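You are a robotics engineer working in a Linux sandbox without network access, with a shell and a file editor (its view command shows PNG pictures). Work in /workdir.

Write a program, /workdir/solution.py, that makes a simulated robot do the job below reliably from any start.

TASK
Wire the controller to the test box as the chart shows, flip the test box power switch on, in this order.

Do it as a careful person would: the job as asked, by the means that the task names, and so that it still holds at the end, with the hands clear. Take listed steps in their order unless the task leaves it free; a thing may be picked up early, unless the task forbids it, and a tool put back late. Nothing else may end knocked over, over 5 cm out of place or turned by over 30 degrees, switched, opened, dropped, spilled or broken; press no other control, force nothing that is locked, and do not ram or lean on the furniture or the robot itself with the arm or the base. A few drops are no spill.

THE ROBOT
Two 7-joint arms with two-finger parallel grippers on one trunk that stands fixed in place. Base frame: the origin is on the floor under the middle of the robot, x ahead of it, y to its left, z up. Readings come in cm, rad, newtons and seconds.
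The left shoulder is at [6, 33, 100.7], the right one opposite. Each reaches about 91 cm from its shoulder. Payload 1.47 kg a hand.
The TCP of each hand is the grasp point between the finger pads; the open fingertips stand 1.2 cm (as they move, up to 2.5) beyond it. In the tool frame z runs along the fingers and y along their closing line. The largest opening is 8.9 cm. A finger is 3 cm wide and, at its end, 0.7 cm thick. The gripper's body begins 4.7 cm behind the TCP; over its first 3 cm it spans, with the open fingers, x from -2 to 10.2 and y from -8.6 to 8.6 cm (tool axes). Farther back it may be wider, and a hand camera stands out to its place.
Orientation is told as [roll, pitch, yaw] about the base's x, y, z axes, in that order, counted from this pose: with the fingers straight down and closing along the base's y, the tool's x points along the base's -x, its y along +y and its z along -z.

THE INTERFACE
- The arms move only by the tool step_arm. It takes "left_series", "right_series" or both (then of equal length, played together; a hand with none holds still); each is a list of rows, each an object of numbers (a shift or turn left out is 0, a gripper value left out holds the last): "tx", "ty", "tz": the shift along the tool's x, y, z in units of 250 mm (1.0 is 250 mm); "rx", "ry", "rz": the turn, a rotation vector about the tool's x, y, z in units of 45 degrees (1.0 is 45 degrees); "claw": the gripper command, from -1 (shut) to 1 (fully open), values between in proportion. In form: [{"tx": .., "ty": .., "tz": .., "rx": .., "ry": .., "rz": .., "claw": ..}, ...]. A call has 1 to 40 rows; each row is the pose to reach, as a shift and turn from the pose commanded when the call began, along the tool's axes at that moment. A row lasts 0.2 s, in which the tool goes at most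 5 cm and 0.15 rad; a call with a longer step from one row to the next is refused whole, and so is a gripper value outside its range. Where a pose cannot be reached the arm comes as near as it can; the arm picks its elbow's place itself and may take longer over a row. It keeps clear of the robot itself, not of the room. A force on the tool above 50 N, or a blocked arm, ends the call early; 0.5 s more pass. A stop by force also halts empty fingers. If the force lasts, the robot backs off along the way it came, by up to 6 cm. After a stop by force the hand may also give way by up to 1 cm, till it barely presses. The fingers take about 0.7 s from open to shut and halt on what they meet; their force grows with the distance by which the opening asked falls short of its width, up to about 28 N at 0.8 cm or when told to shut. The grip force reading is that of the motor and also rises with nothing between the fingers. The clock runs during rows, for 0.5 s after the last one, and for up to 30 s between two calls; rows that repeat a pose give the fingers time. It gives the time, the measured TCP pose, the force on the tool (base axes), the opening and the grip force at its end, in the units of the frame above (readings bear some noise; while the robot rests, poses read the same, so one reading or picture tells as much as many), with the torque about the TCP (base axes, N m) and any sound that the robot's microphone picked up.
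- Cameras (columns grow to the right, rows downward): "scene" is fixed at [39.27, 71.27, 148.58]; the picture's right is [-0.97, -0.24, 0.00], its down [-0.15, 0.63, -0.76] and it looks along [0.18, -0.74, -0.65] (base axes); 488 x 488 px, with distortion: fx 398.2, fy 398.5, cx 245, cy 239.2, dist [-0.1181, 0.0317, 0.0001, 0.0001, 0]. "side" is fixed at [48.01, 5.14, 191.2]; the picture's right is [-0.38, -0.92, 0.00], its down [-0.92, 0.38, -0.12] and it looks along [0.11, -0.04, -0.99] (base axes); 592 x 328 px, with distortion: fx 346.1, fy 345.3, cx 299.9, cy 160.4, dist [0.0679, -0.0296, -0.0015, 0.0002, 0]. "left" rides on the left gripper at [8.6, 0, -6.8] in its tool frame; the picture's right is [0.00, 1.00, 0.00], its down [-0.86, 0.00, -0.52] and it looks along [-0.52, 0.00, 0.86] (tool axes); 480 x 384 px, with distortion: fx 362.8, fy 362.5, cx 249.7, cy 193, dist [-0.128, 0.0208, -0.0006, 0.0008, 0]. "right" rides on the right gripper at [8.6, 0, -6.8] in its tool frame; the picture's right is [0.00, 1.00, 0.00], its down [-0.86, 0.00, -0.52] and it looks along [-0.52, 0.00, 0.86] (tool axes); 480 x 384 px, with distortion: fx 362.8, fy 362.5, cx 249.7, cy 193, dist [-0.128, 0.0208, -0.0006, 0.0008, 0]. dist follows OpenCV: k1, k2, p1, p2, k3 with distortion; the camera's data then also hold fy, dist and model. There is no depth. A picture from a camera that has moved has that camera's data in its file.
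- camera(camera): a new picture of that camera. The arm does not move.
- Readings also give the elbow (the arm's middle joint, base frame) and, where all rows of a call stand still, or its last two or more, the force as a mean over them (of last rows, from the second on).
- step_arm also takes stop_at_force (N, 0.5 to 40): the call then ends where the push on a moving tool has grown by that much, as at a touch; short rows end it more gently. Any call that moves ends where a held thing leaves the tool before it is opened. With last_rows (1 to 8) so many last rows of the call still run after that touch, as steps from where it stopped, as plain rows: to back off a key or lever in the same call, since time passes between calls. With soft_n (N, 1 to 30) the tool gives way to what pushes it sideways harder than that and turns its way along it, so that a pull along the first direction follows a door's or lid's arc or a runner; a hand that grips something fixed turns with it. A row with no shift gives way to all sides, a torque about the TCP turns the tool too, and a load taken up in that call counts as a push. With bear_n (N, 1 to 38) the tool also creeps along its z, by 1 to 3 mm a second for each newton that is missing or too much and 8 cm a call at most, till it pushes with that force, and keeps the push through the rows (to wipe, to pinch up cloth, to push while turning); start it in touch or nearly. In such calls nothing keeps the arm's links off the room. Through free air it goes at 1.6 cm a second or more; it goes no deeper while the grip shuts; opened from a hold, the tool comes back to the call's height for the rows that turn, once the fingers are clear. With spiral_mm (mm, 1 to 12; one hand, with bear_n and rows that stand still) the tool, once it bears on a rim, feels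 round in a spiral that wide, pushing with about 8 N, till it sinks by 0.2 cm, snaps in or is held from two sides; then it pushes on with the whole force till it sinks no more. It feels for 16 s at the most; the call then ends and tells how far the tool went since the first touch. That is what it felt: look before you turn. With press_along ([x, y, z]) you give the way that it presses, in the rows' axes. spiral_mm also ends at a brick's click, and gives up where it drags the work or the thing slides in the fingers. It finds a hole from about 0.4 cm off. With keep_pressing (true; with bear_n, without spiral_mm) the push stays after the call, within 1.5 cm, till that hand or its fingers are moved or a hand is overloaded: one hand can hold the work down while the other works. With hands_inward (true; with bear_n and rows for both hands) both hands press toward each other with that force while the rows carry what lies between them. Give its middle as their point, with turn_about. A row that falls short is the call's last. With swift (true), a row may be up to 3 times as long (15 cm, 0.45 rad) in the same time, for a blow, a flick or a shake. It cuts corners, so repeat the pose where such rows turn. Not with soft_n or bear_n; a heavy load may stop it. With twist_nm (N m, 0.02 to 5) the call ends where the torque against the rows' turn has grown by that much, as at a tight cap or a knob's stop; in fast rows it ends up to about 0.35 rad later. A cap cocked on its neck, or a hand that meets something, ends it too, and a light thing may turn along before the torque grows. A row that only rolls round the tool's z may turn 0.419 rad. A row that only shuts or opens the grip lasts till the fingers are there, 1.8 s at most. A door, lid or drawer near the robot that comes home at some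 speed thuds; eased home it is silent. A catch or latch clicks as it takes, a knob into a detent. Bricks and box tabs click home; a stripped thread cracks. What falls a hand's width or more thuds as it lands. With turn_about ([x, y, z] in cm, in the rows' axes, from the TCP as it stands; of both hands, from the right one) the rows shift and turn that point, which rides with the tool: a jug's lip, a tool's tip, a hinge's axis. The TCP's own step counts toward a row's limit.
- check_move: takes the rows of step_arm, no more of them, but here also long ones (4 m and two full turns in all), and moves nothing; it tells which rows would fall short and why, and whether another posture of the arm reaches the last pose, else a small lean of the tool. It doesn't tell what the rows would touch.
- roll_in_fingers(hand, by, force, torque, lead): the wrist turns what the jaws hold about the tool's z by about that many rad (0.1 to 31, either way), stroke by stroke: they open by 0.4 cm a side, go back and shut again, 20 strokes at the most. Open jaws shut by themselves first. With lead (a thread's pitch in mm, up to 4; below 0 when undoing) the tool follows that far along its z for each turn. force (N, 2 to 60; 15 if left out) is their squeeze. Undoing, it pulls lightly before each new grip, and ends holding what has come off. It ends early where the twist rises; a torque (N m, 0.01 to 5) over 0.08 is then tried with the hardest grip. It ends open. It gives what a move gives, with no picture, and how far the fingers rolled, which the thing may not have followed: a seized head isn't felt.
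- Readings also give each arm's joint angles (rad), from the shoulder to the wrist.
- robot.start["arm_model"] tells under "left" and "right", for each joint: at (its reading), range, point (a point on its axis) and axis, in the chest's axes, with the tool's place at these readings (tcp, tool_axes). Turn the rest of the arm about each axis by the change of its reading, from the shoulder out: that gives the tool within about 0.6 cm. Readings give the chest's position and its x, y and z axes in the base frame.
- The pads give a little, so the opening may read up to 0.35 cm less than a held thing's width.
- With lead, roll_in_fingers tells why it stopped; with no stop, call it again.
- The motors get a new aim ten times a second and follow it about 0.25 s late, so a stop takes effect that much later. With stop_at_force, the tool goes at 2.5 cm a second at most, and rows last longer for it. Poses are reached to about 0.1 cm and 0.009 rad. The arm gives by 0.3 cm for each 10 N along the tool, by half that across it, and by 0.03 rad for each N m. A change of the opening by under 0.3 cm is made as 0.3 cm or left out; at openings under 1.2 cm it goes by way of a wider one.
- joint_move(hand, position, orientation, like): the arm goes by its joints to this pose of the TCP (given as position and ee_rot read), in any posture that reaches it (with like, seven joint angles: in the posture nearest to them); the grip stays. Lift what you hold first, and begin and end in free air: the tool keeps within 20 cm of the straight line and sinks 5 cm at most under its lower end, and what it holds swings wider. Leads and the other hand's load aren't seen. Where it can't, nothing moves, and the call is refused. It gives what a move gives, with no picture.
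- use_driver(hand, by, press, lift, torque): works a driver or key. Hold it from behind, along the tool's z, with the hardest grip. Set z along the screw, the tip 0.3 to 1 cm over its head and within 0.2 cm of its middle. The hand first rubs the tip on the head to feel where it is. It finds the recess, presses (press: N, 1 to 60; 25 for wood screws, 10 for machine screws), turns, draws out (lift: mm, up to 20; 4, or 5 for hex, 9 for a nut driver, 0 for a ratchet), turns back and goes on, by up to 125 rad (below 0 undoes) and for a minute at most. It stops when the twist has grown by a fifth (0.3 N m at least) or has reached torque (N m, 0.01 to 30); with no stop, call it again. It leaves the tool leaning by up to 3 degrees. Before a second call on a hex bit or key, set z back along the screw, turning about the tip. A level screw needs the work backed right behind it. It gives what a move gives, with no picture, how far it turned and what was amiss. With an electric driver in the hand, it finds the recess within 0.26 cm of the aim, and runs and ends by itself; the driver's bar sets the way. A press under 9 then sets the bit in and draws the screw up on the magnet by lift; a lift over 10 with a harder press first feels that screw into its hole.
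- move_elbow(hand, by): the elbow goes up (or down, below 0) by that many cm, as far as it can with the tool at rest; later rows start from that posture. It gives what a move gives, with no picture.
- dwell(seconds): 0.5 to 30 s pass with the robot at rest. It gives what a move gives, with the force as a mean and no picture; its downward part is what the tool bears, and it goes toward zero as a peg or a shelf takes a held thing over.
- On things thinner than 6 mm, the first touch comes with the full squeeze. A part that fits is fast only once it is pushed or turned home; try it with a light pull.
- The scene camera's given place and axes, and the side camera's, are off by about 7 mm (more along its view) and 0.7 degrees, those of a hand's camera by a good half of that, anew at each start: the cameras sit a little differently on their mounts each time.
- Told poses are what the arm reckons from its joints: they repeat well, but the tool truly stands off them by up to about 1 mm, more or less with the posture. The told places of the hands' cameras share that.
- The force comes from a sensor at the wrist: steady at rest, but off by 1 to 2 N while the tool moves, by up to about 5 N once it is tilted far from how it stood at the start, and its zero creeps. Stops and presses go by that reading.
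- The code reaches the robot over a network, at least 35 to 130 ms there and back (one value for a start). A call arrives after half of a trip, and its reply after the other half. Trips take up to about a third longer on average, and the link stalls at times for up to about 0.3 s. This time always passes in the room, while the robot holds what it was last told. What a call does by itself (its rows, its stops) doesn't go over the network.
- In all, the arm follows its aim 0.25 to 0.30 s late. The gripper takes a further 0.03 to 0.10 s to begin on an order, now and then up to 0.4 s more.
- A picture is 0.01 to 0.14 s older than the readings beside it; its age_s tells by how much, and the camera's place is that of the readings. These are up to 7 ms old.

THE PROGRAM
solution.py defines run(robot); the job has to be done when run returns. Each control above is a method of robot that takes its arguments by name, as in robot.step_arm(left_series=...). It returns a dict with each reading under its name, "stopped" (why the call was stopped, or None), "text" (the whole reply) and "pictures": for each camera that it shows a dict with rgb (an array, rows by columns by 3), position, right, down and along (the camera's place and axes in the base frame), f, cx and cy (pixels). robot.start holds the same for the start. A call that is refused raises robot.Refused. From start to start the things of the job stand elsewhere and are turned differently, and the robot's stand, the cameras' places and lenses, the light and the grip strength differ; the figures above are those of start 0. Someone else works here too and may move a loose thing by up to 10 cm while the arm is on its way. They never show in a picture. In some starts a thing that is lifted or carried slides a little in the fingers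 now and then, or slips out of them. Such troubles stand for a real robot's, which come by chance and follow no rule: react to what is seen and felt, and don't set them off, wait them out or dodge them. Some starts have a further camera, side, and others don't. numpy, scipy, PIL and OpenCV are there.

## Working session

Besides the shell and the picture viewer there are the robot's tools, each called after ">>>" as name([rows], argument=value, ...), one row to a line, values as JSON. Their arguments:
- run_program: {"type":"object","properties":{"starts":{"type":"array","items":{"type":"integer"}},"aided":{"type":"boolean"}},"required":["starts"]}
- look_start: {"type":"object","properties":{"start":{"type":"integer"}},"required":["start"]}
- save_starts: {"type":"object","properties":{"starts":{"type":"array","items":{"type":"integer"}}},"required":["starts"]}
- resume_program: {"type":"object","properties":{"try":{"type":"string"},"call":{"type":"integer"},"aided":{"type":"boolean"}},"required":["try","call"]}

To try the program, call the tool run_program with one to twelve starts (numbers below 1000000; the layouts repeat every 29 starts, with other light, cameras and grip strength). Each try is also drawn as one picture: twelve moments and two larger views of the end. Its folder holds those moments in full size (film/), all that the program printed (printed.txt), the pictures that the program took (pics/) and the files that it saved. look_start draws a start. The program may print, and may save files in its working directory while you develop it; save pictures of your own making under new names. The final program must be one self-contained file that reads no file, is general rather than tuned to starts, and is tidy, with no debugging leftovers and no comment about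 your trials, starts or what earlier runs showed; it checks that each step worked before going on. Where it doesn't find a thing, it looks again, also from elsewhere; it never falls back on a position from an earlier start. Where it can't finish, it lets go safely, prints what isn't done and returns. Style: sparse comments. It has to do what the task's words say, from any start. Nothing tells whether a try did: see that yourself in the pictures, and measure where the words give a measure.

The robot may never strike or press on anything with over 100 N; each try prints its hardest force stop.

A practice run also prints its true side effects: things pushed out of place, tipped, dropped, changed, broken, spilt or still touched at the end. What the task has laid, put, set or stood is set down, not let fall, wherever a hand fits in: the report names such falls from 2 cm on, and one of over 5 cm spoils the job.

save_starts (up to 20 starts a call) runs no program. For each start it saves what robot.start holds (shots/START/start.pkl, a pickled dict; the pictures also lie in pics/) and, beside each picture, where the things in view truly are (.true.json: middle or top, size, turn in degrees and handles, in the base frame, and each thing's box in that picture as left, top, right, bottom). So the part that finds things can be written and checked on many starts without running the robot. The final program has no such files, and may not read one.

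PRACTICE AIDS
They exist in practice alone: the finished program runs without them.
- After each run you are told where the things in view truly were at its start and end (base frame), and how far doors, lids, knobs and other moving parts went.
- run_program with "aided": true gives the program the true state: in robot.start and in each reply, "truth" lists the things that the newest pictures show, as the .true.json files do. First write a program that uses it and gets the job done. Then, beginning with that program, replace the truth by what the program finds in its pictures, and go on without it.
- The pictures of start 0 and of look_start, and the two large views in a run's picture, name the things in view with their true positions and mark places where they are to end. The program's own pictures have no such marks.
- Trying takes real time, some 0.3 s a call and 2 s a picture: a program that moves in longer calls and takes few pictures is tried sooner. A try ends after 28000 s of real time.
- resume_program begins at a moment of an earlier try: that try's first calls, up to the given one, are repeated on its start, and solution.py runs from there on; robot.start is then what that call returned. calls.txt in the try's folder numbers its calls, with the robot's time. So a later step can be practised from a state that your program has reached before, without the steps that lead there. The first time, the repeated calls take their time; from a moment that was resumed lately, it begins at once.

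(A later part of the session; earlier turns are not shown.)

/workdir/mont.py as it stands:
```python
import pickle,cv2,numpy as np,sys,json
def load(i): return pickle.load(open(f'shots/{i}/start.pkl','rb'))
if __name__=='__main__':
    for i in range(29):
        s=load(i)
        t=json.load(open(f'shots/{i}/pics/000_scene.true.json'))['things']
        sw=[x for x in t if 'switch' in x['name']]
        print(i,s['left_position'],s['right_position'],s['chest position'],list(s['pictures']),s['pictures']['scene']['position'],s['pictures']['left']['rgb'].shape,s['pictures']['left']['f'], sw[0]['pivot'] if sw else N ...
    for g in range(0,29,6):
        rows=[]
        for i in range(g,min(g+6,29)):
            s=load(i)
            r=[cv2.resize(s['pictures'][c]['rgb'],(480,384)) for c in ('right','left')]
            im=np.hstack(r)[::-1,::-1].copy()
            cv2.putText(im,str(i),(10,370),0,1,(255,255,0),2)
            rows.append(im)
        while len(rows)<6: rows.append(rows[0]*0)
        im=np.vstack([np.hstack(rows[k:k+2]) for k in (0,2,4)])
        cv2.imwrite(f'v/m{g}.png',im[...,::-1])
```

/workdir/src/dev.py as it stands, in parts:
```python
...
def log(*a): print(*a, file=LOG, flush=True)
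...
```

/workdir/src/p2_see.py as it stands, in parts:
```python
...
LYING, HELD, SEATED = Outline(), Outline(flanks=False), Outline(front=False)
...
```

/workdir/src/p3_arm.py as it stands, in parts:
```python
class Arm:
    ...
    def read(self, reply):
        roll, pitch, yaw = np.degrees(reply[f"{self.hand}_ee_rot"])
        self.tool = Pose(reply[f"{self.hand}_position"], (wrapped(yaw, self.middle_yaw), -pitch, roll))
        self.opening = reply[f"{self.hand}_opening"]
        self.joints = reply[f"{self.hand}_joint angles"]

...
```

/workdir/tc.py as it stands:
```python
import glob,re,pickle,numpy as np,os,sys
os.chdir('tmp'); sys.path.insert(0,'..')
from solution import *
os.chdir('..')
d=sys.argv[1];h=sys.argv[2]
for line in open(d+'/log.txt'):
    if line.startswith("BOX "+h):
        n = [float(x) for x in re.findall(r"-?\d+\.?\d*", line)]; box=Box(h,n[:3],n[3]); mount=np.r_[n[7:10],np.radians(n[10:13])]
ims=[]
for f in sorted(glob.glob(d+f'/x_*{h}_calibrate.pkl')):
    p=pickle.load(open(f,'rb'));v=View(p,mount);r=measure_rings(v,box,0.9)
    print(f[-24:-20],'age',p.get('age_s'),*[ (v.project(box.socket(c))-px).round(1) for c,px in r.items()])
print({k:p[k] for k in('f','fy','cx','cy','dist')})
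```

View /workdir/v/a.png

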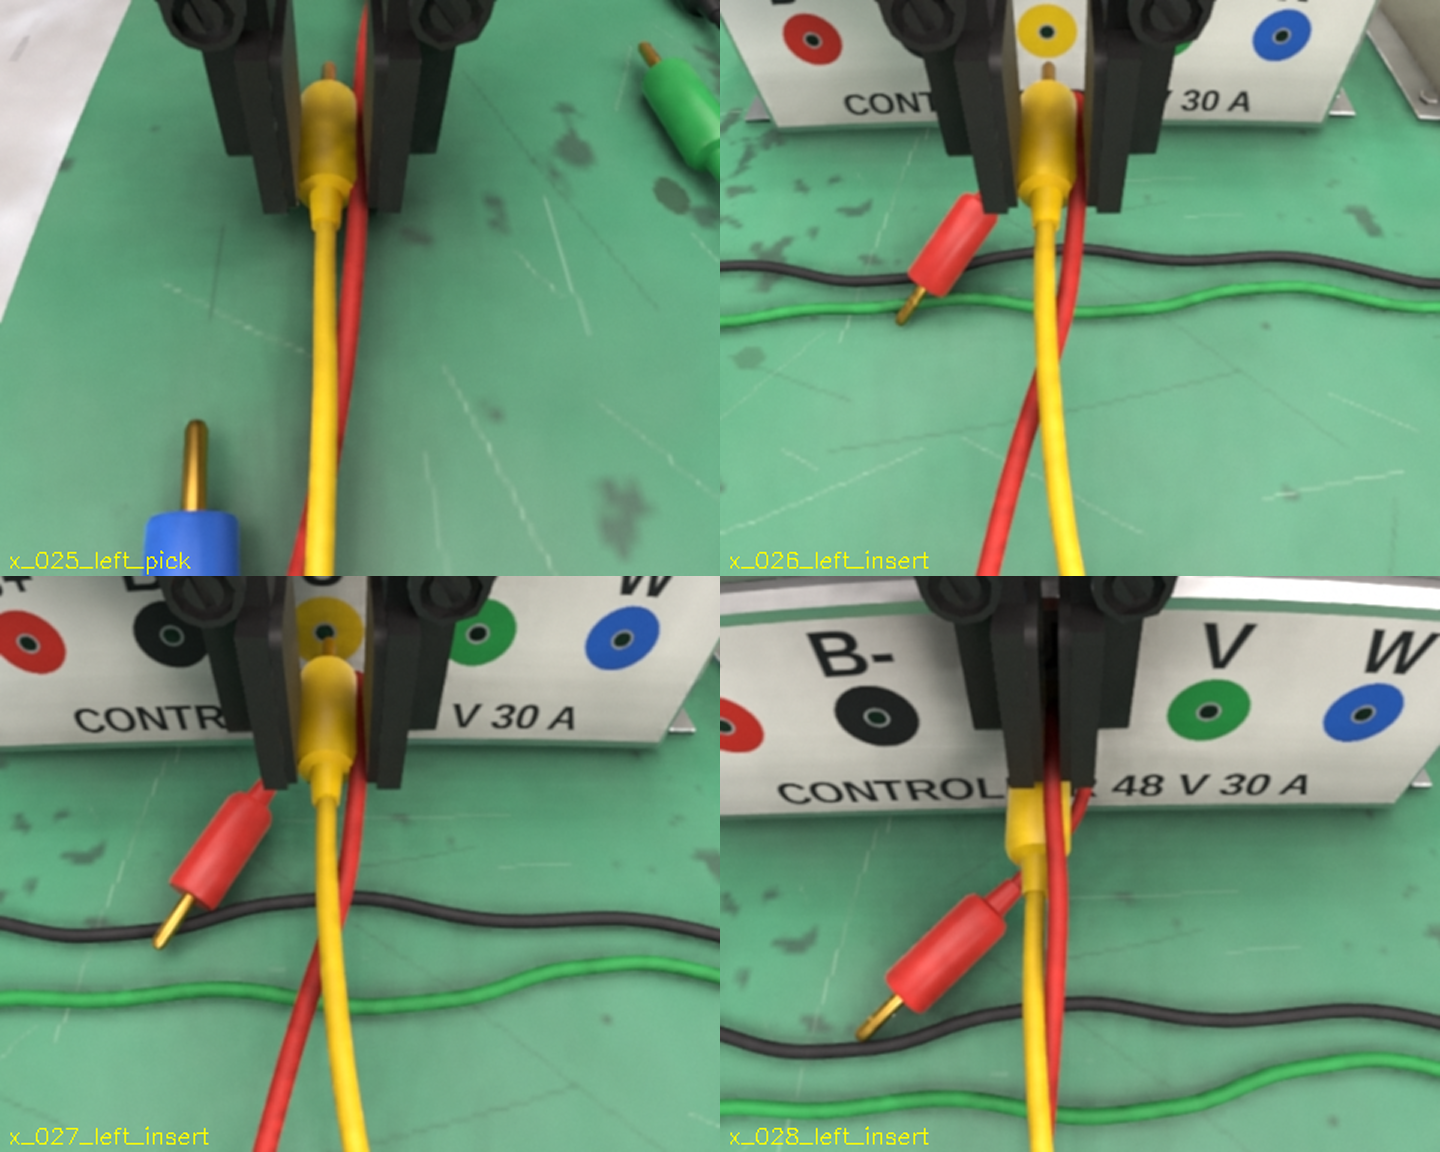

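```bash
cd /workdir && cat > to.py <<'E'
import glob,re,sys,collections
rows=[]
for d in sorted(glob.glob('runs/01[4-9]_start*')+glob.glob('runs/02*_start*')):
    L=open(d+'/log.txt').read().split('\n')
    for i,l in enumerate(L):
        if l.startswith('grip plug'):
            op=None;res=None;held=None;pic=None
            for j in range(i+1,min(i+60,len(L))):
                if L[j].startswith('   pic') and op is None and 'pick' in L[j]:
                    m=re.search(r'\] ([\d.]+) q',L[j-1]); op=float(m[1]) if m else None; pic=L[j].split()[1]
                if L[j].startswith('  HELD') and held is None: held=float(L[j].split()[2])
                if L[j].startswith('== result'): res=L[j].split()[2:]; break
            z=float(re.findall(r'-?[\d.]+',l)[2])
            rows.append((op,held,z,d[5:],pic,res))
c=collections.Counter((r[0],r[5] and r[5][-1]) for r in rows)
for k in sorted(c,key=lambda k:(k[0] or 0,str(k[1]))): print(k,c[k])
for r in rows:
    if r[0] is None or r[0]>1.345 or r[0]<1.24 or (r[5] and r[5][-1]=='False'): print(r)
E
python3 to.py; sed -n 18,36p runs/020_start84/log.txt | cut -c1-250; python3 tc.py runs/020_start84 right
```

```text
      l 24.2 [63.67 15.14 92.02] [ 0.  10.  -0.1] [0.2, 0.2, 0.0] 8.88 q [0.74, 0.41, -0.489, 1.742, 0.182, 0.873, -2.946]
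      l 27.2 [ 39.94  41.94 104.08] [30.2  0.2  0.2] [0.2, -0.2, -0.3] 8.88 q [0.538, -0.564, -0.62, 2.239, -0.326, 1.386, -2.559]
      r 30.2 [ 54.24 -13.08  95.02] [-10.2  15.    0.1] [-0.2, -0.2, 0.4] 8.88 q [1.005, 0.056, -0.574, 2.105, -0.168, 0.78, -2.423]
   pic 8 calibrate
      r 32.7 [61.05 -8.32 90.09] [-55.1  19.9  -0.1] [0.1, -0.1, 0.3] 8.88 q [1.04, 0.571, -0.632, 1.621, -0.024, 1.002, -1.672]
   pic 9 calibrate
      r 35.5 [ 58.74 -17.6   88.36] [-25.   14.9  24.9] [-0.3, -0.4, 0.3] 8.88 q [0.337, 0.157, -0.047, 2.278, 0.639, 0.281, -3.049]
   pic 10 calibrate
      r 38.4 [ 58.58 -14.7   85.98] [-5.2 35.   0.1] [0.0, -0.3, 0.6] 8.88 q [1.169, 0.333, -0.855, 2.323, -0.557, 0.054, -2.093]
   pic 11 calibrate
      r 40.8 [ 60.41 -10.38  88.59] [  0.2  15.2 -22. ] [-0.3, -0.1, 0.4] 8.88 q [0.995, 0.525, -0.539, 1.719, -0.25, 0.948, -2.428]
   pic 12 calibrate
      r 43.2 [ 63.42 -15.    92.66] [-0.1 -4.9 -0.1] [-0.2, -0.1, -0.2] 8.88 q [0.55, 0.578, -0.354, 1.379, 0.218, 1.304, -2.967]
   pic 13 calibrate
      r 44.7 [ 63.77 -15.03  86.91] [-0.1  9.8  0.2] [-0.1, -0.1, 0.1] 8.88 q [0.637, 0.466, -0.367, 1.792, 0.162, 0.75, -2.929]
   pic 14 calibrate
BOX right [ 65.99 -15.04  78.54] -0.48 err [-0.01 -0.04  0.04] mount [0.17 0.08 0.03] [-0.01 -0.09  0.07] [5, 5, 5, 5, 5, 5, 5] 0.5 1.5 1.9 1.8 0.8 0.6 0.9
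      r 46.5 [ 63.78 -15.07  92.01] [-0.2  9.8  0.2] [-0.2, -0.1, 0.1] 8.88 q [0.677, 0.405, -0.417, 1.733, 0.147, 0.874, -2.922]
      r 49.5 [ 40.01 -42.05 103.96] [-29.9   0.1   0.1] [-0.3, -0.1, -0.4] 8.88 q [0.464, -0.534, -0.574, 2.241, -0.286, 1.37, -2.604]
_008 age 0.031 [0.3 0.3] [0.4 0.3] [0.4 0.4] [0.4 0.3] [0.3 0.5]
_009 age 0.024 [-1.4 -0.4] [-1.3 -0.8] [-1.2 -1.1] [-1.1 -1.3] [-1.  -1.2]
_010 age 0.019 [0.6 1. ] [0.8 1.1] [0.9 1.3] [0.8 1.5] [0.8 1.7]
_011 age 0.033 [ 0.7 -1.9] [ 0.8 -1.8] [ 0.7 -1.7] [ 0.5 -1.6] [ 0.  -1.4]
_012 age 0.016 [-0.8 -0.5] [-0.4 -0.6] [-0.3 -0.6] [-0.2 -0.7] [-0.2 -0.7]
_013 age 0.043 [-0.   0.6] [-0.1  0.3] [-0.1  0.2] [-0.2  0. ] [-0.3 -0. ]
_014 age 0.019 [-0.1  0.9] [0.  0.8] [0.1 0.8] [0.1 0.7] [-0.1  0.7]
{'f': 362.8, 'fy': 362.5, 'cx': 249.7, 'cy': 193.0, 'dist': array([-0.13,  0.02, -0.  ,  0.  ,  0.  ])}Traceback (most recent call last):
  File "/workdir/to.py", line 4, in <module>
    L=open(d+'/log.txt').read().split('\n')
      ~~~~^^^^^^^^^^^^^^
FileNotFoundError: [Errno 2] No such file or directory: 'runs/015_start37/log.txt'
```

```bash
cd /workdir && sed -i "s|^for d in sorted(.*|for d in sorted(x[:-8] for x in glob.glob('runs/01[4-9]_start*/log.txt')+glob.glob('runs/02*_start*/log.txt')):|" to.py && python3 to.py; cat kin.py; grep -h ^BOX runs/01[4-9]*/log.txt runs/020*/log.txt | cut -c1-200
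```

```text
(None, 'False') 8
(0.0, 'False') 4
(None, 'True') 121
(0.31, 'False') 2
(0.96, 'False') 4
(1.01, 'False') 1
(1.08, 'False') 1
(1.27, 'False') 3
(1.27, 'True') 49
(1.28, 'False') 3
(1.28, 'True') 70
(1.29, 'False') 4
(1.29, 'True') 53
(1.3, 'True') 23
(1.31, 'True') 8
(1.32, 'False') 4
(1.32, 'True') 36
(1.33, 'False') 2
(1.33, 'True') 16
(1.36, 'True') 3
(1.39, 'False') 2
(1.4, 'False') 2
(1.4, 'True') 1
(1.43, 'False') 1
(None, None, 76.69, '014_start31', '21', ['right', 'black', 'shift-plug', 'False'])
(None, 0.79, 76.74, '014_start31', '25', ['left', 'blue', 'plug', 'True'])
(None, 0.7, 76.74, '014_start31', '34', ['left', 'yellow', 'plug', 'True'])
(None, 0.91, 76.69, '014_start31', '39', ['right', 'yellow', 'plug', 'True'])
(None, 0.83, 76.74, '014_start31', '44', ['left', 'black', 'plug', 'True'])
(None, 0.84, 76.87, '014_start31', '49', ['right', 'blue', 'plug', 'True'])
(None, 0.93, 76.92, '014_start31', '54', ['left', 'red', 'plug', 'True'])
(None, 0.94, 76.87, '014_start31', '59', ['right', 'red', 'plug', 'True'])
(None, 0.7, 76.74, '014_start31', '67', ['left', 'green', 'plug', 'True'])
(None, 0.77, 76.69, '014_start31', '72', ['right', 'green', 'plug', 'True'])
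(None, None, 76.69, '014_start31', '77', ['right', 'black', 'plug', 'False'])
(None, None, 76.69, '014_start31', '81', ['right', 'black', 'plug', 'False'])
(None, 0.91, 76.69, '014_start31', '89', ['right', 'black', 'plug', 'True'])
(None, 0.89, 76.83, '014_start32', '25', ['left', 'blue', 'plug', 'True'])
(None, 0.96, 76.77, '014_start32', '30', ['right', 'yellow', 'plug', 'True'])
(None, 0.73, 76.65, '014_start32', '35', ['left', 'yellow', 'plug', 'True'])
(None, 0.81, 76.77, '014_start32', '40', ['right', 'green', 'plug', 'True'])
(None, 0.88, 76.83, '014_start32', '45', ['left', 'black', 'plug', 'True'])
(None, 0.98, 76.95, '014_start32', '50', ['right', 'red', 'plug', 'True'])
(None, 0.97, 76.83, '014_start32', '55', ['left', 'red', 'plug', 'True'])
(None, 0.9, 76.77, '014_start32', '60', ['right', 'blue', 'plug', 'True'])
(None, 0.74, 76.65, '014_start32', '65', ['left', 'green', 'plug', 'True'])
(None, 0.94, 76.77, '014_start32', '70', ['right', 'black', 'plug', 'True'])
(None, 0.97, 76.92, '014_start33', '21', ['right', 'black', 'plug', 'True'])
(None, 0.82, 76.67, '014_start33', '26', ['left', 'blue', 'plug', 'True'])
(None, 0.83, 76.74, '014_start33', '31', ['right', 'green', 'plug', 'True'])
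(None, 0.79, 76.67, '014_start33', '36', ['left', 'green', 'plug', 'True'])
(None, 0.89, 76.74, '014_start33', '41', ['right', 'blue', 'plug', 'True'])
(None, 0.93, 76.85, '014_start33', '46', ['left', 'red', 'plug', 'True'])
(None, 0.97, 76.92, '014_start33', '59', ['right', 'red', 'plug', 'True'])
(None, 0.86, 76.67, '014_start33', '64', ['left', 'black', 'plug', 'True'])
(None, 0.98, 76.74, '014_start33', '69', ['right', 'yellow', 'plug', 'True'])
(None, 0.95, 76.67, '014_start33', '74', ['left', 'yellow', 'plug', 'True'])
(None, 0.86, 76.78, '014_start34', '21', ['right', 'green', 'plug', 'True'])
(None, 0.89, 76.65, '014_start34', '26', ['left', 'blue', 'plug', 'True'])
(None, 0.97, 76.78, '014_start34', '31', ['right', 'blue', 'plug', 'True'])
(None, 0.84, 76.65, '014_start34', '36', ['left', 'yellow', 'plug', 'True'])
(None, 0.98, 76.78, '014_start34', '41', ['right', 'yellow', 'plug', 'True'])
(None, 0.73, 76.65, '014_start34', '46', ['left', 'green', 'plug', 'True'])
(None, 1.0, 76.96, '014_start34', '51', ['right', 'red', 'plug', 'True'])
(None, 0.97, 76.83, '014_start34', '56', ['left', 'red', 'plug', 'True'])
(None, 0.96, 76.78, '014_start34', '61', ['right', 'black', 'plug', 'True'])
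(None, 0.93, 76.65, '014_start34', '66', ['left', 'black', 'plug', 'True'])
(None, 0.87, 76.7, '014_start36', '17', ['left', 'blue', 'plug', 'True'])
(None, 0.75, 76.78, '014_start36', '30', ['right', 'green', 'plug', 'True'])
(None, 0.9, 76.7, '014_start36', '35', ['left', 'yellow', 'plug', 'True'])
(None, 0.91, 76.78, '014_start36', '40', ['right', 'yellow', 'plug', 'True'])
(None, 0.9, 76.88, '014_start36', '45', ['left', 'black', 'plug', 'True'])
(None, 0.85, 76.78, '014_start36', '50', ['right', 'blue', 'plug', 'True'])
(None, 0.97, 76.88, '014_start36', '55', ['left', 'red', 'plug', 'True'])
(None, 0.92, 76.78, '014_start36', '60', ['right', 'black', 'plug', 'True'])
(None, 0.76, 76.7, '014_start36', '65', ['left', 'green', 'plug', 'True'])
(None, 0.94, 76.96, '014_start36', '70', ['right', 'red', 'plug', 'True'])
(None, None, 76.93, '014_start37', '21', ['right', 'green', 'shift-plug', 'False'])
(None, 0.98, 76.63, '014_start37', '25', ['left', 'red', 'plug', 'True'])
(None, 0.91, 76.45, '014_start37', '34', ['left', 'blue', 'plug', 'True'])
(None, 0.81, 76.75, '014_start37', '39', ['right', 'yellow', 'plug', 'True'])
(None, 0.96, 76.45, '014_start37', '44', ['left', 'yellow', 'plug', 'True'])
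(None, 0.92, 76.75, '014_start37', '49', ['right', 'blue', 'plug', 'True'])
(None, 0.87, 76.45, '014_start37', '54', ['left', 'black', 'plug', 'True'])
(None, 0.87, 76.45, '014_start37', '63', ['left', 'green', 'plug', 'True'])
(None, 0.94, 76.93, '014_start37', '68', ['right', 'green', 'plug', 'True'])
(None, 0.98, 76.93, '014_start37', '73', ['right', 'red', 'plug', 'True'])
(None, 0.87, 76.75, '014_start37', '78', ['right', 'black', 'plug', 'False'])
(None, 0.86, 76.75, '014_start37', '91', ['right', 'black', 'plug', 'False'])
(None, 0.83, 76.75, '014_start37', '101', ['right', 'black', 'plug', 'False'])
(None, 0.77, 76.75, '014_start37', '114', ['right', 'black', 'plug', 'False'])
(None, 0.87, 76.75, '014_start37', '131', ['right', 'black', 'plug', 'True'])
(None, 0.74, 76.83, '014_start38', '17', ['left', 'green', 'plug', 'True'])
(None, 0.86, 76.65, '014_start38', '26', ['left', 'blue', 'plug', 'True'])
(None, 0.54, 76.75, '014_start38', '31', ['right', 'yellow', 'plug', 'True'])
(None, 0.72, 76.65, '014_start38', '36', ['left', 'yellow', 'plug', 'True'])
(None, 0.75, 76.76, '014_start38', '41', ['right', 'green', 'plug', 'True'])
(None, 0.81, 76.65, '014_start38', '46', ['left', 'black', 'plug', 'True'])
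(None, 0.83, 76.76, '014_start38', '51', ['right', 'blue', 'plug', 'True'])
(None, 0.96, 76.83, '014_start38', '56', ['left', 'red', 'plug', 'True'])
(None, 0.95, 76.94, '014_start38', '61', ['right', 'red', 'plug', 'True'])
(None, 0.83, 76.76, '014_start38', '66', ['right', 'black', 'plug', 'True'])
(None, 0.85, 76.72, '014_start39', '25', ['left', 'green', 'plug', 'True'])
(None, 0.88, 76.83, '014_start39', '30', ['right', 'green', 'plug', 'True'])
(None, 0.89, 76.72, '014_start39', '35', ['left', 'blue', 'plug', 'True'])
(None, 0.91, 76.83, '014_start39', '40', ['right', 'blue', 'plug', 'True'])
(None, 0.95, 76.72, '014_start39', '45', ['left', 'yellow', 'plug', 'True'])
(None, 0.77, 76.83, '014_start39', '50', ['right', 'yellow', 'plug', 'True'])
(None, 0.9, 76.72, '014_start39', '55', ['left', 'black', 'plug', 'True'])
(None, 0.91, 76.83, '014_start39', '60', ['right', 'black', 'plug', 'True'])
(None, 0.98, 76.9, '014_start39', '65', ['left', 'red', 'plug', 'True'])
(None, 0.95, 77.01, '014_start39', '70', ['right', 'red', 'plug', 'True'])
(None, 0.76, 76.62, '014_start42', '17', ['left', 'green', 'plug', 'True'])
(None, 0.76, 76.62, '014_start42', '26', ['left', 'yellow', 'plug', 'True'])
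(None, 0.86, 76.8, '014_start42', '35', ['left', 'blue', 'plug', 'True'])
(None, 0.74, 76.96, '014_start42', '40', ['right', 'yellow', 'plug', 'True'])
(None, 0.82, 76.62, '014_start42', '45', ['left', 'black', 'plug', 'True'])
(None, 0.98, 76.78, '014_start42', '50', ['right', 'blue', 'plug', 'True'])
(None, 0.91, 76.8, '014_start42', '55', ['left', 'red', 'plug', 'True'])
(None, 0.97, 76.78, '014_start42', '60', ['right', 'black', 'plug', 'True'])
(None, 0.91, 76.96, '014_start42', '67', ['right', 'red', 'plug', 'True'])
(None, 0.87, 76.78, '014_start42', '72', ['right', 'green', 'plug', 'True'])
(None, 0.97, 76.78, '014_start42', '77', ['right', 'blue', 'plug', 'True'])
(None, 0.93, 76.69, '014_start43', '25', ['left', 'blue', 'plug', 'True'])
(None, 0.92, 76.93, '014_start43', '30', ['right', 'yellow', 'plug', 'True'])
(None, 0.96, 76.69, '014_start43', '35', ['left', 'yellow', 'plug', 'True'])
(None, 0.96, 76.75, '014_start43', '40', ['right', 'blue', 'plug', 'True'])
(None, 0.93, 76.87, '014_start43', '45', ['left', 'black', 'plug', 'True'])
(None, 0.99, 76.93, '014_start43', '50', ['right', 'red', 'plug', 'True'])
(None, 0.99, 76.87, '014_start43', '55', ['left', 'red', 'plug', 'True'])
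(None, 0.91, 76.75, '014_start43', '60', ['right', 'black', 'plug', 'True'])
(None, 0.86, 76.69, '014_start43', '65', ['left', 'green', 'plug', 'True'])
(None, 0.82, 76.75, '014_start43', '70', ['right', 'green', 'plug', 'True'])
(None, 0.77, 76.59, '014_start45', '17', ['left', 'green', 'plug', 'True'])
(None, 0.91, 76.77, '014_start45', '26', ['left', 'blue', 'plug', 'True'])
(None, 0.76, 76.73, '014_start45', '31', ['right', 'blue', 'plug', 'True'])
(None, 0.97, 76.59, '014_start45', '36', ['left', 'yellow', 'plug', 'True'])
(None, 0.7, 76.9, '014_start45', '41', ['right', 'yellow', 'plug', 'True'])
(None, 0.91, 76.59, '014_start45', '46', ['left', 'black', 'plug', 'True'])
(None, 0.9, 76.73, '014_start45', '51', ['right', 'black', 'plug', 'True'])
(None, 0.97, 76.77, '014_start45', '56', ['left', 'red', 'plug', 'True'])
(None, 0.97, 76.91, '014_start45', '61', ['right', 'red', 'plug', 'True'])
(None, 0.78, 76.73, '014_start45', '66', ['right', 'green', 'plug', 'True'])
(None, 0.95, 76.86, '014_start54', '17', ['left', 'red', 'plug', 'True'])
(None, 0.86, 76.68, '014_start54', '26', ['left', 'blue', 'plug', 'True'])
(None, 0.62, 76.98, '014_start54', '31', ['right', 'yellow', 'plug', 'True'])
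(None, 0.79, 76.68, '014_start54', '36', ['left', 'green', 'plug', 'True'])
(None, 0.85, 76.81, '014_start54', '41', ['right', 'blue', 'plug', 'True'])
(None, 0.94, 76.68, '014_start54', '46', ['left', 'yellow', 'plug', 'True'])
(None, 0.78, 76.68, '014_start54', '56', ['left', 'black', 'plug', 'True'])
(None, 0.96, 76.99, '014_start54', '61', ['right', 'red', 'plug', 'True'])
(None, 0.64, 76.8, '014_start54', '66', ['right', 'green', 'plug', 'True'])
(None, 0.85, 76.81, '014_start54', '71', ['right', 'black', 'plug', 'True'])
(1.29, None, 76.7, '016_start31', '21', ['right', 'black', 'shift-plug', 'False'])
(1.32, None, 76.7, '016_start31', '74', ['right', 'black', 'plug', 'False'])
(1.33, None, 76.99, '016_start37', '21', ['right', 'green', 'shift-plug', 'False'])
(1.4, None, 76.85, '017_start44', '35', ['left', 'yellow', 'plug', 'False'])
(1.32, 0.1, 76.71, '017_start44', '68', ['right', 'green', 'plug', 'False'])
(1.36, 0.8, 76.71, '017_start44', '84', ['right', 'green', 'plug', 'True'])
(1.29, None, 76.67, '017_start46', '25', ['left', 'blue', 'plug', 'False'])
(1.29, None, 76.77, '017_start60', '21', ['right', 'black', 'shift-plug', 'False'])
(1.36, 0.77, 76.71, '019_start44', '16', ['right', 'green', 'plug', 'True'])
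(1.28, None, 76.89, '020_start66', '21', ['right', 'green', 'shift-plug', 'False'])
(1.28, None, 76.75, '020_start70', '21', ['right', 'black', 'shift-plug', 'False'])
(1.28, None, 76.67, '020_start70', '25', ['left', 'green', 'shift-plug', 'False'])
(1.4, None, 76.85, '020_start70', '71', ['left', 'green', 'plug', 'False'])
(1.33, None, 76.75, '020_start71', '61', ['right', 'black', 'plug', 'False'])
(1.43, 0.96, 76.99, '020_start73', '25', ['left', 'yellow', 'plug', 'False'])
(1.4, 0.99, 76.98, '020_start73', '46', ['right', 'red', 'plug', 'True'])
(1.29, 0.26, 76.99, '020_start73', '76', ['left', 'red', 'plug', 'False'])
(1.36, 0.75, 76.9, '020_start75', '35', ['left', 'yellow', 'plug', 'True'])
(0.0, None, 77.02, '020_start84', '21', ['right', 'red', 'None', 'False'])
(1.08, None, 77.02, '020_start84', '38', ['right', 'red', 'None', 'False'])
(1.01, None, 77.02, '020_start84', '55', ['right', 'red', 'None', 'False'])
(1.27, 0.72, 76.84, '020_start84', '69', ['right', 'yellow', 'plug', 'False'])
(0.31, None, 77.02, '020_start84', '94', ['right', 'red', 'None', 'False'])
(0.31, None, 77.02, '020_start84', '100', ['right', 'red', 'None', 'False'])
(0.0, None, 76.84, '020_start84', '105', ['right', 'yellow', 'None', 'False'])
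(0.0, None, 76.84, '020_start84', '110', ['right', 'yellow', 'None', 'False'])
(0.96, None, 76.84, '020_start84', '115', ['right', 'yellow', 'None', 'False'])
(1.27, 0.75, 76.84, '020_start84', '120', ['right', 'yellow', 'plug', 'False'])
(1.27, None, 76.84, '020_start84', '196', ['right', 'black', 'shift-plug', 'False'])
(0.96, None, 76.84, '020_start84', '200', ['right', 'green', 'None', 'False'])
(0.96, None, 76.84, '020_start84', '203', ['right', 'green', 'None', 'False'])
(0.96, None, 76.84, '020_start84', '206', ['right', 'green', 'None', 'False'])
(0.0, None, 76.84, '020_start84', '209', ['right', 'green', 'None', 'False'])
(1.32, 0.18, 76.84, '020_start84', '212', ['right', 'black', 'plug', 'False'])
(1.39, 0.22, 76.84, '020_start84', '217', ['right', 'black', 'plug', 'False'])
(1.39, 0.23, 76.84, '020_start84', '237', ['right', 'black', 'plug', 'False'])
(1.32, 0.24, 76.84, '020_start84', '257', ['right', 'black', 'plug', 'False'])
from mont import *
from lib0 import ori,Rot
from scipy.optimize import least_squares
M=load(0)['arm_model']
def fk(h,q):
    m=M[h];p=np.array(m['tcp']);R=np.array(m['tool_axes']).T
    for i in range(6,-1,-1):
        Q=Rot.from_rotvec(np.array(m['axis'][i])*(q[i]-m['at'][i])).as_matrix()
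        p=Q@(p-m['point'][i])+m['point'][i];R=Q@R
    return p+[0,0,100.7],R
def ik(h,p,R,q0=None):
    m=M[h];q0=np.array(m['at']) if q0 is None else q0
    rg=np.array(m['range'])
    def f(q):
        a,B=fk(h,q);return np.r_[a-p,30*Rot.from_matrix(B@R.T).as_rotvec(),0.02*(q-q0)]
    r=least_squares(f,np.clip(q0,rg[:,0]+1e-3,rg[:,1]-1e-3),bounds=(rg[:,0],rg[:,1]))
    return r.x,np.linalg.norm(r.fun[:6])
if __name__=='__main__':
    np.set_printoptions(precision=2,suppress=True)
    for y in (3.4,-.8,-5):
      for lean in (0,5,10):
        for h in ('left','right'):
            q,e=ik(h,np.array([69.3,y,80.6]),ori(0,lean));print(y,lean,h,q,round(e,2))
    for pv in ((76.5,-1),(76.5,-6),(71.5,-11)):
      az=np.arctan2(pv[1]+33,pv[0]-6)
      for t in (0,10,15,20):
        T=Rot.from_rotvec(np.radians(t)*np.array([np.sin(az),-np.cos(az),0])).as_matrix()
        print(pv,t,[(yaw,round(ik('right',np.array([*pv,86.3]),T@ori(yaw))[1],1)) for yaw in (45,30,20,10,-45)],ik('right',np.array([*pv,86.3]),T@ori(0))[0])
BOX left [61.06  4.91 78.44] 0.11 err [ 0.06 -0.09 -0.06] mount [-0.09 -0.13  0.89] [ 0.2   0.23 -0.01] [5, 5, 5, 5, 5, 5, 5] 0.3 0.4 0.4 0.6 0.6 0.4 0.4
BOX right [ 60.87 -25.    78.39] -0.11 err [-0.13 -0.   -0.11] mount [ 0.44  0.01 -0.13] [ 0.1  -0.22 -0.27] [5, 5, 5, 5, 5, 5, 5] 0.2 0.2 0.1 0.4 0.4 0.3 0.2
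BOX left [56.1   4.96 78.36] 0.13 err [ 0.1  -0.04 -0.14] mount [-0.25  0.08 -0.19] [-0.22  0.15  0.24] [5, 5, 5, 5, 5, 5, 5] 0.3 0.3 0.3 0.1 0.5 0.3 0.2
BOX right [ 56.   -24.99  78.47] 0.1 err [ 0.    0.01 -0.03] mount [-0.24  0.09 -0.05] [-0.22 -0.21  0.13] [5, 3, 4, 5, 5, 4, 5] 0.1 0.2 0.5 0.5 0.3 0.7 0.4
BOX left [65.87 14.97 78.37] -0.02 err [-0.13 -0.03 -0.13] mount [ 0.38 -0.14 -0.01] [0.09 0.39 0.  ] [5, 4, 4, 5, 5, 4, 5] 0.2 0.4 0.3 0.5 0.2 0.3 0.2
BOX right [ 65.93 -14.99  78.44] 0.0 err [-0.07  0.01 -0.06] mount [0.09 0.43 0.91] [-0.1   0.35 -0.2 ] [5, 0, 5, 5, 5, 4, 5] 0.3 None 0.2 0.1 0.2 0.3 0.4
BOX left [60.92  9.83 78.35] 0.05 err [-0.08 -0.17 -0.15] mount [ 0.23  0.11 -0.04] [-0.01  0.03  0.13] [5, 5, 4, 5, 5, 4, 5] 0.3 0.3 0.4 0.5 0.3 0.3 0.2
BOX right [ 60.94 -19.98  78.48] 0.14 err [-0.06  0.02 -0.02] mount [-0.48  0.07 -0.75] [0.07 0.42 0.07] [5, 5, 4, 5, 5, 5, 5] 0.0 0.1 0.1 0.5 0.3 0.2 0.5
BOX left [66.1   9.99 78.4 ] -0.11 err [ 0.1  -0.01 -0.1 ] mount [0.16 0.67 0.64] [-0.13 -0.06 -0.07] [5, 1, 5, 5, 5, 4, 5] 0.2 1.0 0.3 0.4 0.2 0.2 0.2
BOX right [ 65.99 -20.01  78.48] 0.06 err [-0.01 -0.01 -0.02] mount [-0.32 -0.02  0.28] [-0.06 -0.33  0.08] [5, 3, 4, 5, 5, 5, 5] 0.3 1.3 0.5 0.5 0.8 0.5 0.2
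BOX left [65.91 10.11 78.15] 0.21 err [-0.09  0.11 -0.35] mount [-0.07  0.02 -0.49] [-0.48  0.58  0.33] [5, 5, 5, 5, 5, 5, 5] 0.3 1.1 1.0 0.5 0.6 0.2 0.2
BOX right [ 65.97 -20.06  78.46] -0.09 err [-0.03 -0.06 -0.04] mount [-0.08 -0.15 -0.09] [-0.24 -0.15  0.24] [5, 5, 4, 5, 5, 5, 5] 0.1 0.2 0.2 0.4 0.3 0.2 0.3
BOX left [71.06 20.06 78.35] -0.29 err [ 0.06  0.06 -0.15] mount [ 0.17 -0.11  0.08] [ 0.15 -0.29  0.07] [4, 5, 4, 5, 5, 4, 5] 0.1 0.7 0.5 0.5 0.2 0.4 0.3
BOX right [ 71.01 -10.04  78.46] -0.08 err [ 0.01 -0.04 -0.04] mount [-0.04 -0.12  0.95] [0.31 0.21 0.2 ] [4, 3, 4, 5, 5, 4, 5] 0.2 0.5 0.3 0.3 0.2 0.1 0.4
BOX left [65.98 15.06 78.42] 0.04 err [-0.02  0.06 -0.08] mount [0.09 0.11 0.37] [0.3  0.2  0.09] [5, 5, 4, 5, 5, 5, 5] 0.2 0.4 0.4 0.5 0.3 0.7 0.4
BOX right [ 66.02 -15.01  78.53] 0.04 err [ 0.02 -0.01  0.03] mount [0.02 0.21 0.47] [-0.1  -0.34  0.15] [5, 5, 5, 5, 5, 5, 5] 0.2 0.1 0.3 0.8 0.1 0.2 0.4
BOX left [61.06 20.03 78.33] 0.08 err [ 0.06  0.03 -0.17] mount [-0.31 -0.58 -1.22] [-0.01 -0.07  0.23] [4, 0, 5, 5, 5, 4, 5] 0.3 None 0.2 0.3 0.2 0.3 0.2
BOX right [ 60.98 -10.01  78.48] 0.02 err [-0.02 -0.01 -0.02] mount [ 0.31  0.31 -0.51] [ 0.1   0.18 -0.01] [5, 5, 5, 5, 5, 4, 5] 0.2 0.1 0.2 0.2 0.2 0.3 0.1
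BOX left [65.93 14.84 78.39] -0.13 err [-0.07 -0.16 -0.11] mount [-0.6   0.07  0.15] [ 0.47 -0.12  0.3 ] [5, 5, 5, 5, 5, 5, 5] 0.2 0.2 0.1 0.3 0.3 0.2 0.1
BOX right [ 65.96 -15.01  78.45] 0.02 err [-0.04 -0.01 -0.05] mount [ 0.12 -0.2  -0.04] [-0.14 -0.27  0.15] [5, 5, 5, 5, 5, 5, 5] 0.2 0.2 0.3 0.2 0.1 0.3 0.2
BOX left [71.07 20.11 78.29] -0.07 err [ 0.07  0.11 -0.21] mount [ 0.08 -0.08 -0.21] [ 0.21 -0.15 -0.47] [4, 5, 4, 5, 5, 4, 5] 0.4 0.1 0.2 0.2 0.3 0.3 0.2
BOX right [70.97 -9.99 78.43] 0.04 err [-0.03  0.01 -0.07] mount [-0.22  0.17  0.76] [-0.01  0.38 -0.03] [5, 2, 5, 5, 5, 5, 5] 0.1 0.2 0.1 0.3 0.3 0.3 0.3
BOX left [71.08 24.87 78.38] 0.22 err [ 0.08 -0.13 -0.12] mount [-0.28  0.24  0.15] [-0.35 -0.07 -0.55] [4, 5, 5, 5, 5, 4, 5] 0.2 0.4 0.2 1.2 0.3 0.4 0.4
BOX right [71.   -4.95 78.51] -0.05 err [0.   0.05 0.01] mount [0.33 0.32 1.12] [ 0.46 -0.48 -0.03] [4, 1, 5, 5, 5, 4, 5] 0.5 0.3 0.1 0.2 0.3 0.7 0.3
BOX left [61.08  4.88 78.47] 0.02 err [ 0.08 -0.12 -0.03] mount [-0.09 -0.07  0.89] [0.26 0.15 0.07] [5, 5, 5, 5, 5, 5, 5] 0.3 0.4 0.4 0.7 0.5 0.2 0.5
BOX right [ 60.92 -25.    78.4 ] -0.12 err [-0.08 -0.   -0.1 ] mount [ 0.43 -0.02 -0.11] [-0.09 -0.2  -0.22] [5, 5, 5, 5, 5, 5, 5] 0.2 0.3 0.2 0.4 0.2 0.2 0.5
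BOX left [65.9  10.12 78.15] 0.12 err [-0.1   0.12 -0.35] mount [-0.03  0.05 -0.51] [-0.4   0.53  0.42] [5, 5, 4, 5, 5, 5, 5] 0.3 1.0 1.4 0.5 0.4 0.4 0.3
BOX right [ 65.98 -20.03  78.51] -0.1 err [-0.02 -0.03  0.01] mount [-0.05 -0.11 -0.11] [-0.24 -0.14  0.25] [5, 5, 4, 5, 5, 5, 5] 0.2 0.2 0.3 0.2 0.4 0.2 0.3
BOX left [66.05 15.14 78.38] 0.01 err [ 0.05  0.14 -0.12] mount [-0.17  0.02  0.54] [-0.1   0.57 -0.19] [4, 3, 4, 5, 5, 4, 5] 0.2 0.5 0.4 0.2 0.2 0.4 0.3
BOX right [ 66.   -14.92  78.41] 0.26 err [-0.    0.08 -0.09] mount [ 0.1   0.01 -0.69] [ 0.02 -0.07 -0.1 ] [5, 4, 5, 5, 5, 4, 5] 0.2 0.5 0.5 0.3 0.2 0.2 0.2
BOX left [66.03  9.81 78.37] 0.06 err [ 0.03 -0.19 -0.13] mount [-0.09 -0.1  -0.07] [-0.43  0.15 -0.01] [5, 5, 5, 5, 5, 5, 5] 0.3 0.9 0.6 0.6 0.5 0.5 0.2
BOX right [ 65.98 -20.04  78.45] 0.09 err [-0.02 -0.04 -0.05] mount [ 0.21 -0.22  0.24] [-0.4  -0.19 -0.1 ] [5, 5, 5, 5, 5, 5, 5] 0.2 0.3 0.3 0.4 0.3 0.2 0.4
BOX left [65.91  9.92 78.44] 0.26 err [-0.09 -0.08 -0.06] mount [-0.08  0.58 -0.27] [ 0.02 -0.27  0.47] [5, 5, 5, 5, 4, 4, 5] 0.4 0.7 0.8 1.0 0.3 0.5 0.6
BOX right [ 65.95 -20.09  78.5 ] 0.05 err [-0.05 -0.09  0.  ] mount [0.34 0.33 0.52] [0.17 0.17 0.31] [5, 5, 5, 5, 5, 4, 5] 0.1 0.5 0.4 0.4 0.3 0.4 0.2
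BOX left [60.85 15.   78.37] 0.21 err [-0.15  0.   -0.13] mount [ 0.2  -0.1  -0.19] [-0.35  0.12  0.28] [5, 5, 4, 5, 5, 5, 5] 0.3 0.6 0.4 0.5 0.6 0.5 0.4
BOX right [ 60.93 -14.95  78.49] 0.03 err [-0.07  0.05 -0.01] mount [0.55 0.35 0.2 ] [ 0.08  0.4  -0.44] [5, 5, 5, 5, 5, 5, 5] 0.2 0.3 0.4 0.5 0.3 0.2 0.4
BOX left [60.9  20.08 78.39] 0.24 err [-0.1   0.08 -0.11] mount [0.03 0.13 0.36] [-0.01 -0.16  0.16] [5, 5, 5, 5, 5, 5, 5] 0.2 0.5 0.4 0.3 0.2 0.3 0.1
BOX right [61.02 -9.95 78.54] 0.3 err [0.02 0.05 0.04] mount [0.05 0.15 0.03] [-0.21  0.48  0.09] [5, 5, 5, 5, 5, 5, 5] 0.1 0.2 0.2 0.4 0.5 0.5 0.3
BOX left [70.84 20.03 78.39] 0.05 err [-0.16  0.03 -0.11] mount [-0.22  0.17  0.87] [-0.49  0.6  -0.2 ] [5, 2, 4, 5, 5, 5, 5] 0.3 0.7 0.4 0.8 0.3 0.3 0.2
BOX right [70.97 -9.99 78.45] 0.1 err [-0.03  0.01 -0.05] mount [ 0.16 -0.32 -0.45] [-0.23 -0.18  0.01] [5, 5, 5, 5, 5, 5, 5] 0.2 0.3 0.1 0.2 0.3 0.2 0.2
BOX left [61.08 20.11 78.44] 0.05 err [ 0.08  0.11 -0.06] mount [0.17 0.19 0.18] [-0.25 -0.2   0.06] [5, 5, 4, 5, 5, 5, 5] 0.2 0.4 0.6 0.6 0.6 0.3 0.2
BOX right [ 61.   -10.04  78.49] -0.19 err [-0.   -0.04 -0.01] mount [-0.27  0.21 -0.37] [-0.19 -0.4   0.1 ] [5, 4, 4, 5, 5, 5, 5] 0.2 0.4 0.5 0.4 0.2 0.5 0.3
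BOX left [61.    9.85 78.31] -0.04 err [ 0.   -0.15 -0.19] mount [-0.13 -0.26 -0.09] [-0.08 -0.21 -0.18] [5, 5, 5, 5, 5, 4, 5] 0.3 0.2 0.3 0.2 0.3 0.5 0.2
BOX right [ 60.94 -19.98  78.4 ] 0.06 err [-0.06  0.02 -0.1 ] mount [0.22 0.04 0.03] [-0.04 -0.12 -0.07] [4, 4, 5, 5, 5, 4, 5] 0.1 0.2 0.3 0.1 0.4 0.6 0.3
BOX left [65.82 14.97 78.36] -0.13 err [-0.18 -0.03 -0.14] mount [ 0.33 -0.37  0.35] [ 0.32 -0.05 -0.15] [5, 5, 4, 5, 5, 5, 5] 0.1 0.6 0.3 0.4 0.2 0.2 0.2
BOX right [ 65.93 -14.88  78.41] 0.12 err [-0.07  0.12 -0.09] mount [-0.08  0.   -0.24] [-0.16  0.02  0.13] [5, 5, 4, 5, 5, 4, 5] 0.3 0.3 0.4 0.4 0.4 0.2 0.3
BOX left [65.83 15.11 78.3 ] -0.03 err [-0.17  0.11 -0.2 ] mount [ 0.05  0.04 -0.43] [ 0.21 -0.26  0.24] [5, 5, 5, 5, 5, 4, 5] 0.4 0.4 0.5 0.3 0.4 0.3 0.2
BOX right [ 65.96 -15.05  78.44] 0.31 err [-0.04 -0.05 -0.06] mount [ 0.37  0.02 -0.26] [ 0.21  0.15 -0.06] [5, 5, 5, 5, 5, 5, 5] 0.2 0.9 0.7 0.7 0.4 0.3 0.2
BOX left [60.89  4.89 78.3 ] 0.31 err [-0.11 -0.11 -0.2 ] mount [-0.05  0.08 -0.15] [-0.36 -0.01  0.05] [5, 5, 5, 5, 5, 4, 5] 0.2 1.8 1.2 0.6 0.6 1.0 0.3
BOX right [ 60.96 -24.98  78.47] -0.05 err [-0.04  0.02 -0.03] mount [0.3  0.08 0.08] [ 0.26 -0.06 -0.06] [5, 5, 5, 5, 5, 5, 5] 0.2 0.4 0.2 0.2 0.3 0.3 0.2
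BOX left [70.87 25.09 78.37] -0.06 err [-0.13  0.09 -0.13] mount [ 0.16 -0.34 -0.33] [-0.31 -0.13 -0.01] [5, 5, 4, 5, 5, 5, 5] 0.4 0.5 0.2 0.5 0.5 0.4 0.3
BOX right [70.96 -5.02 78.44] -0.11 err [-0.04 -0.02 -0.06] mount [0.03 0.18 0.33] [ 0.26 -0.05  0.26] [5, 5, 5, 5, 5, 5, 5] 0.1 0.2 0.2 0.2 0.4 0.5 0.2
BOX left [65.91 10.1  78.43] 0.21 err [-0.09  0.1  -0.07] mount [0.19 0.3  0.06] [-0.14 -0.19  0.06] [5, 5, 4, 5, 5, 4, 5] 0.1 0.2 0.2 0.6 0.1 0.3 0.5
BOX right [ 65.91 -20.04  78.41] 0.01 err [-0.09 -0.04 -0.09] mount [ 0.31 -0.13  0.12] [-0.12 -0.24 -0.44] [5, 5, 5, 5, 5, 4, 5] 0.1 0.2 0.3 0.2 0.2 0.3 0.3
BOX left [65.83 10.07 78.2 ] 0.01 err [-0.17  0.07 -0.3 ] mount [-0.24  0.05  0.44] [0.1  0.12 0.17] [5, 5, 5, 5, 5, 4, 5] 0.1 0.2 0.2 0.8 0.4 0.2 0.3
BOX right [ 65.95 -20.02  78.46] 0.01 err [-0.05 -0.02 -0.04] mount [-0.1  -0.11  0.03] [0.22 0.04 0.2 ] [5, 5, 4, 5, 5, 5, 5] 0.1 0.6 0.3 0.5 0.3 0.2 0.1
BOX left [56.21 20.05 78.49] -0.11 err [ 0.21  0.05 -0.01] mount [ 0.44 -0.1   0.3 ] [-0.2  -0.01  0.05] [5, 4, 4, 5, 5, 5, 5] 0.1 0.3 0.2 0.5 0.7 0.5 0.4
BOX right [ 56.01 -10.09  78.47] -0.2 err [ 0.01 -0.09 -0.03] mount [ 0.28 -0.26 -0.08] [-0.13 -0.05  0.01] [5, 5, 5, 5, 5, 5, 5] 0.2 0.3 0.3 0.5 0.2 0.6 0.2
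BOX left [66.01  9.92 78.41] -0.09 err [ 0.01 -0.08 -0.09] mount [-0.08  0.35 -0.17] [-0.2   0.17 -0.06] [4, 3, 5, 5, 5, 4, 5] 0.1 0.6 0.5 0.6 0.4 0.3 0.3
BOX right [ 65.96 -20.17  78.41] -0.6 err [-0.04 -0.17 -0.09] mount [0.2  0.18 0.33] [-0.19 -0.31  0.73] [5, 5, 5, 5, 5, 5, 5] 0.6 1.6 1.7 1.7 0.5 0.9 0.8
BOX left [66.07 15.05 78.35] -0.06 err [ 0.07  0.05 -0.15] mount [ 0.21  0.2  -0.27] [ 0.1   0.1  -0.11] [4, 4, 4, 5, 5, 4, 5] 0.3 0.3 0.1 0.4 0.3 0.2 0.1
BOX right [ 66.   -15.12  78.47] -0.02 err [-0.   -0.12 -0.03] mount [-0.32 -0.13 -0.41] [-0.21  0.27  0.15] [5, 5, 4, 5, 5, 4, 5] 0.2 0.3 0.2 0.3 0.2 0.2 0.1
BOX left [56.01  9.82 78.41] -0.1 err [ 0.01 -0.18 -0.09] mount [ 0.03  0.23 -0.25] [ 0.27 -0.03 -0.19] [5, 5, 5, 5, 5, 5, 5] 0.2 0.2 0.2 0.3 0.1 0.2 0.1
BOX right [ 55.95 -20.04  78.49] -0.01 err [-0.05 -0.04 -0.01] mount [-0.09 -0.14  0.59] [0.22 0.01 0.29] [5, 5, 4, 5, 5, 5, 5] 0.2 0.1 0.2 0.3 0.2 0.1 0.2
BOX left [55.86 20.03 78.37] -0.25 err [-0.14  0.03 -0.13] mount [-0.45  0.28 -0.04] [-0.04 -0.2  -0.15] [5, 5, 5, 5, 5, 5, 5] 0.2 0.3 0.4 0.6 0.4 0.4 0.7
BOX right [ 55.98 -10.03  78.45] -0.12 err [-0.02 -0.03 -0.05] mount [-0.3   0.32 -0.42] [ 0.12 -0.03 -0.15] [4, 3, 4, 5, 5, 4, 5] 0.2 0.4 0.4 0.4 0.3 0.3 0.5
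BOX left [61.03 20.   78.41] -0.0 err [ 0.03 -0.   -0.09] mount [-0.31 -0.18  0.15] [-0.06  0.1   0.  ] [5, 5, 5, 5, 5, 5, 5] 0.2 0.2 0.4 0.3 0.4 0.4 0.3
BOX right [ 61.   -10.    78.45] -0.02 err [ 0.    0.   -0.05] mount [-0.15  0.28  0.39] [-0.43 -0.04  0.23] [5, 2, 5, 5, 5, 5, 5] 0.2 0.3 0.3 0.3 0.5 0.2 0.3
BOX left [66.1  14.87 78.51] 0.16 err [ 0.1  -0.13  0.01] mount [-0.22 -0.1   0.11] [-0.13 -0.22  0.4 ] [4, 5, 5, 5, 5, 4, 5] 0.2 0.1 0.2 0.4 0.2 0.3 0.2
BOX right [ 66.07 -15.19  78.5 ] -0.08 err [ 0.07 -0.19  0.  ] mount [-0.26  0.21 -0.14] [0.03 0.31 0.19] [5, 5, 5, 5, 5, 5, 5] 0.2 0.2 0.2 0.4 0.4 0.4 0.3
BOX left [65.97 10.13 78.42] 0.01 err [-0.03  0.13 -0.08] mount [0.   0.02 0.23] [-0.41  0.    0.12] [5, 5, 4, 5, 5, 4, 5] 0.1 0.2 0.4 0.4 0.3 0.3 0.1
BOX right [ 65.99 -20.    78.47] 0.03 err [-0.01  0.   -0.03] mount [ 0.08 -0.31 -0.86] [-0.48 -0.25  0.08] [5, 2, 4, 5, 5, 5, 5] 0.1 0.3 0.1 0.2 0.1 0.3 0.2
BOX left [66.   15.06 78.36] 0.17 err [ 0.    0.06 -0.14] mount [0.24 0.32 0.15] [ 0.07  0.36 -0.05] [5, 5, 4, 5, 5, 5, 5] 0.6 0.5 0.2 1.0 0.7 0.7 0.8
BOX right [ 66.   -14.95  78.51] 0.19 err [-0.    0.05  0.01] mount [ 0.03 -0.12  0.23] [-0.63  0.52  0.07] [5, 5, 5, 5, 5, 5, 5] 0.3 0.5 0.8 0.7 0.2 0.3 0.4
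BOX left [65.9  15.09 78.31] 0.21 err [-0.1   0.09 -0.19] mount [0.11 0.16 0.77] [0.01 0.33 0.18] [5, 3, 4, 5, 5, 5, 5] 0.2 0.2 0.2 0.4 0.5 0.1 0.2
BOX right [ 65.99 -15.04  78.54] -0.48 err [-0.01 -0.04  0.04] mount [0.17 0.08 0.03] [-0.01 -0.09  0.07] [5, 5, 5, 5, 5, 5, 5] 0.5 1.5 1.9 1.8 0.8 0.6 0.9
```

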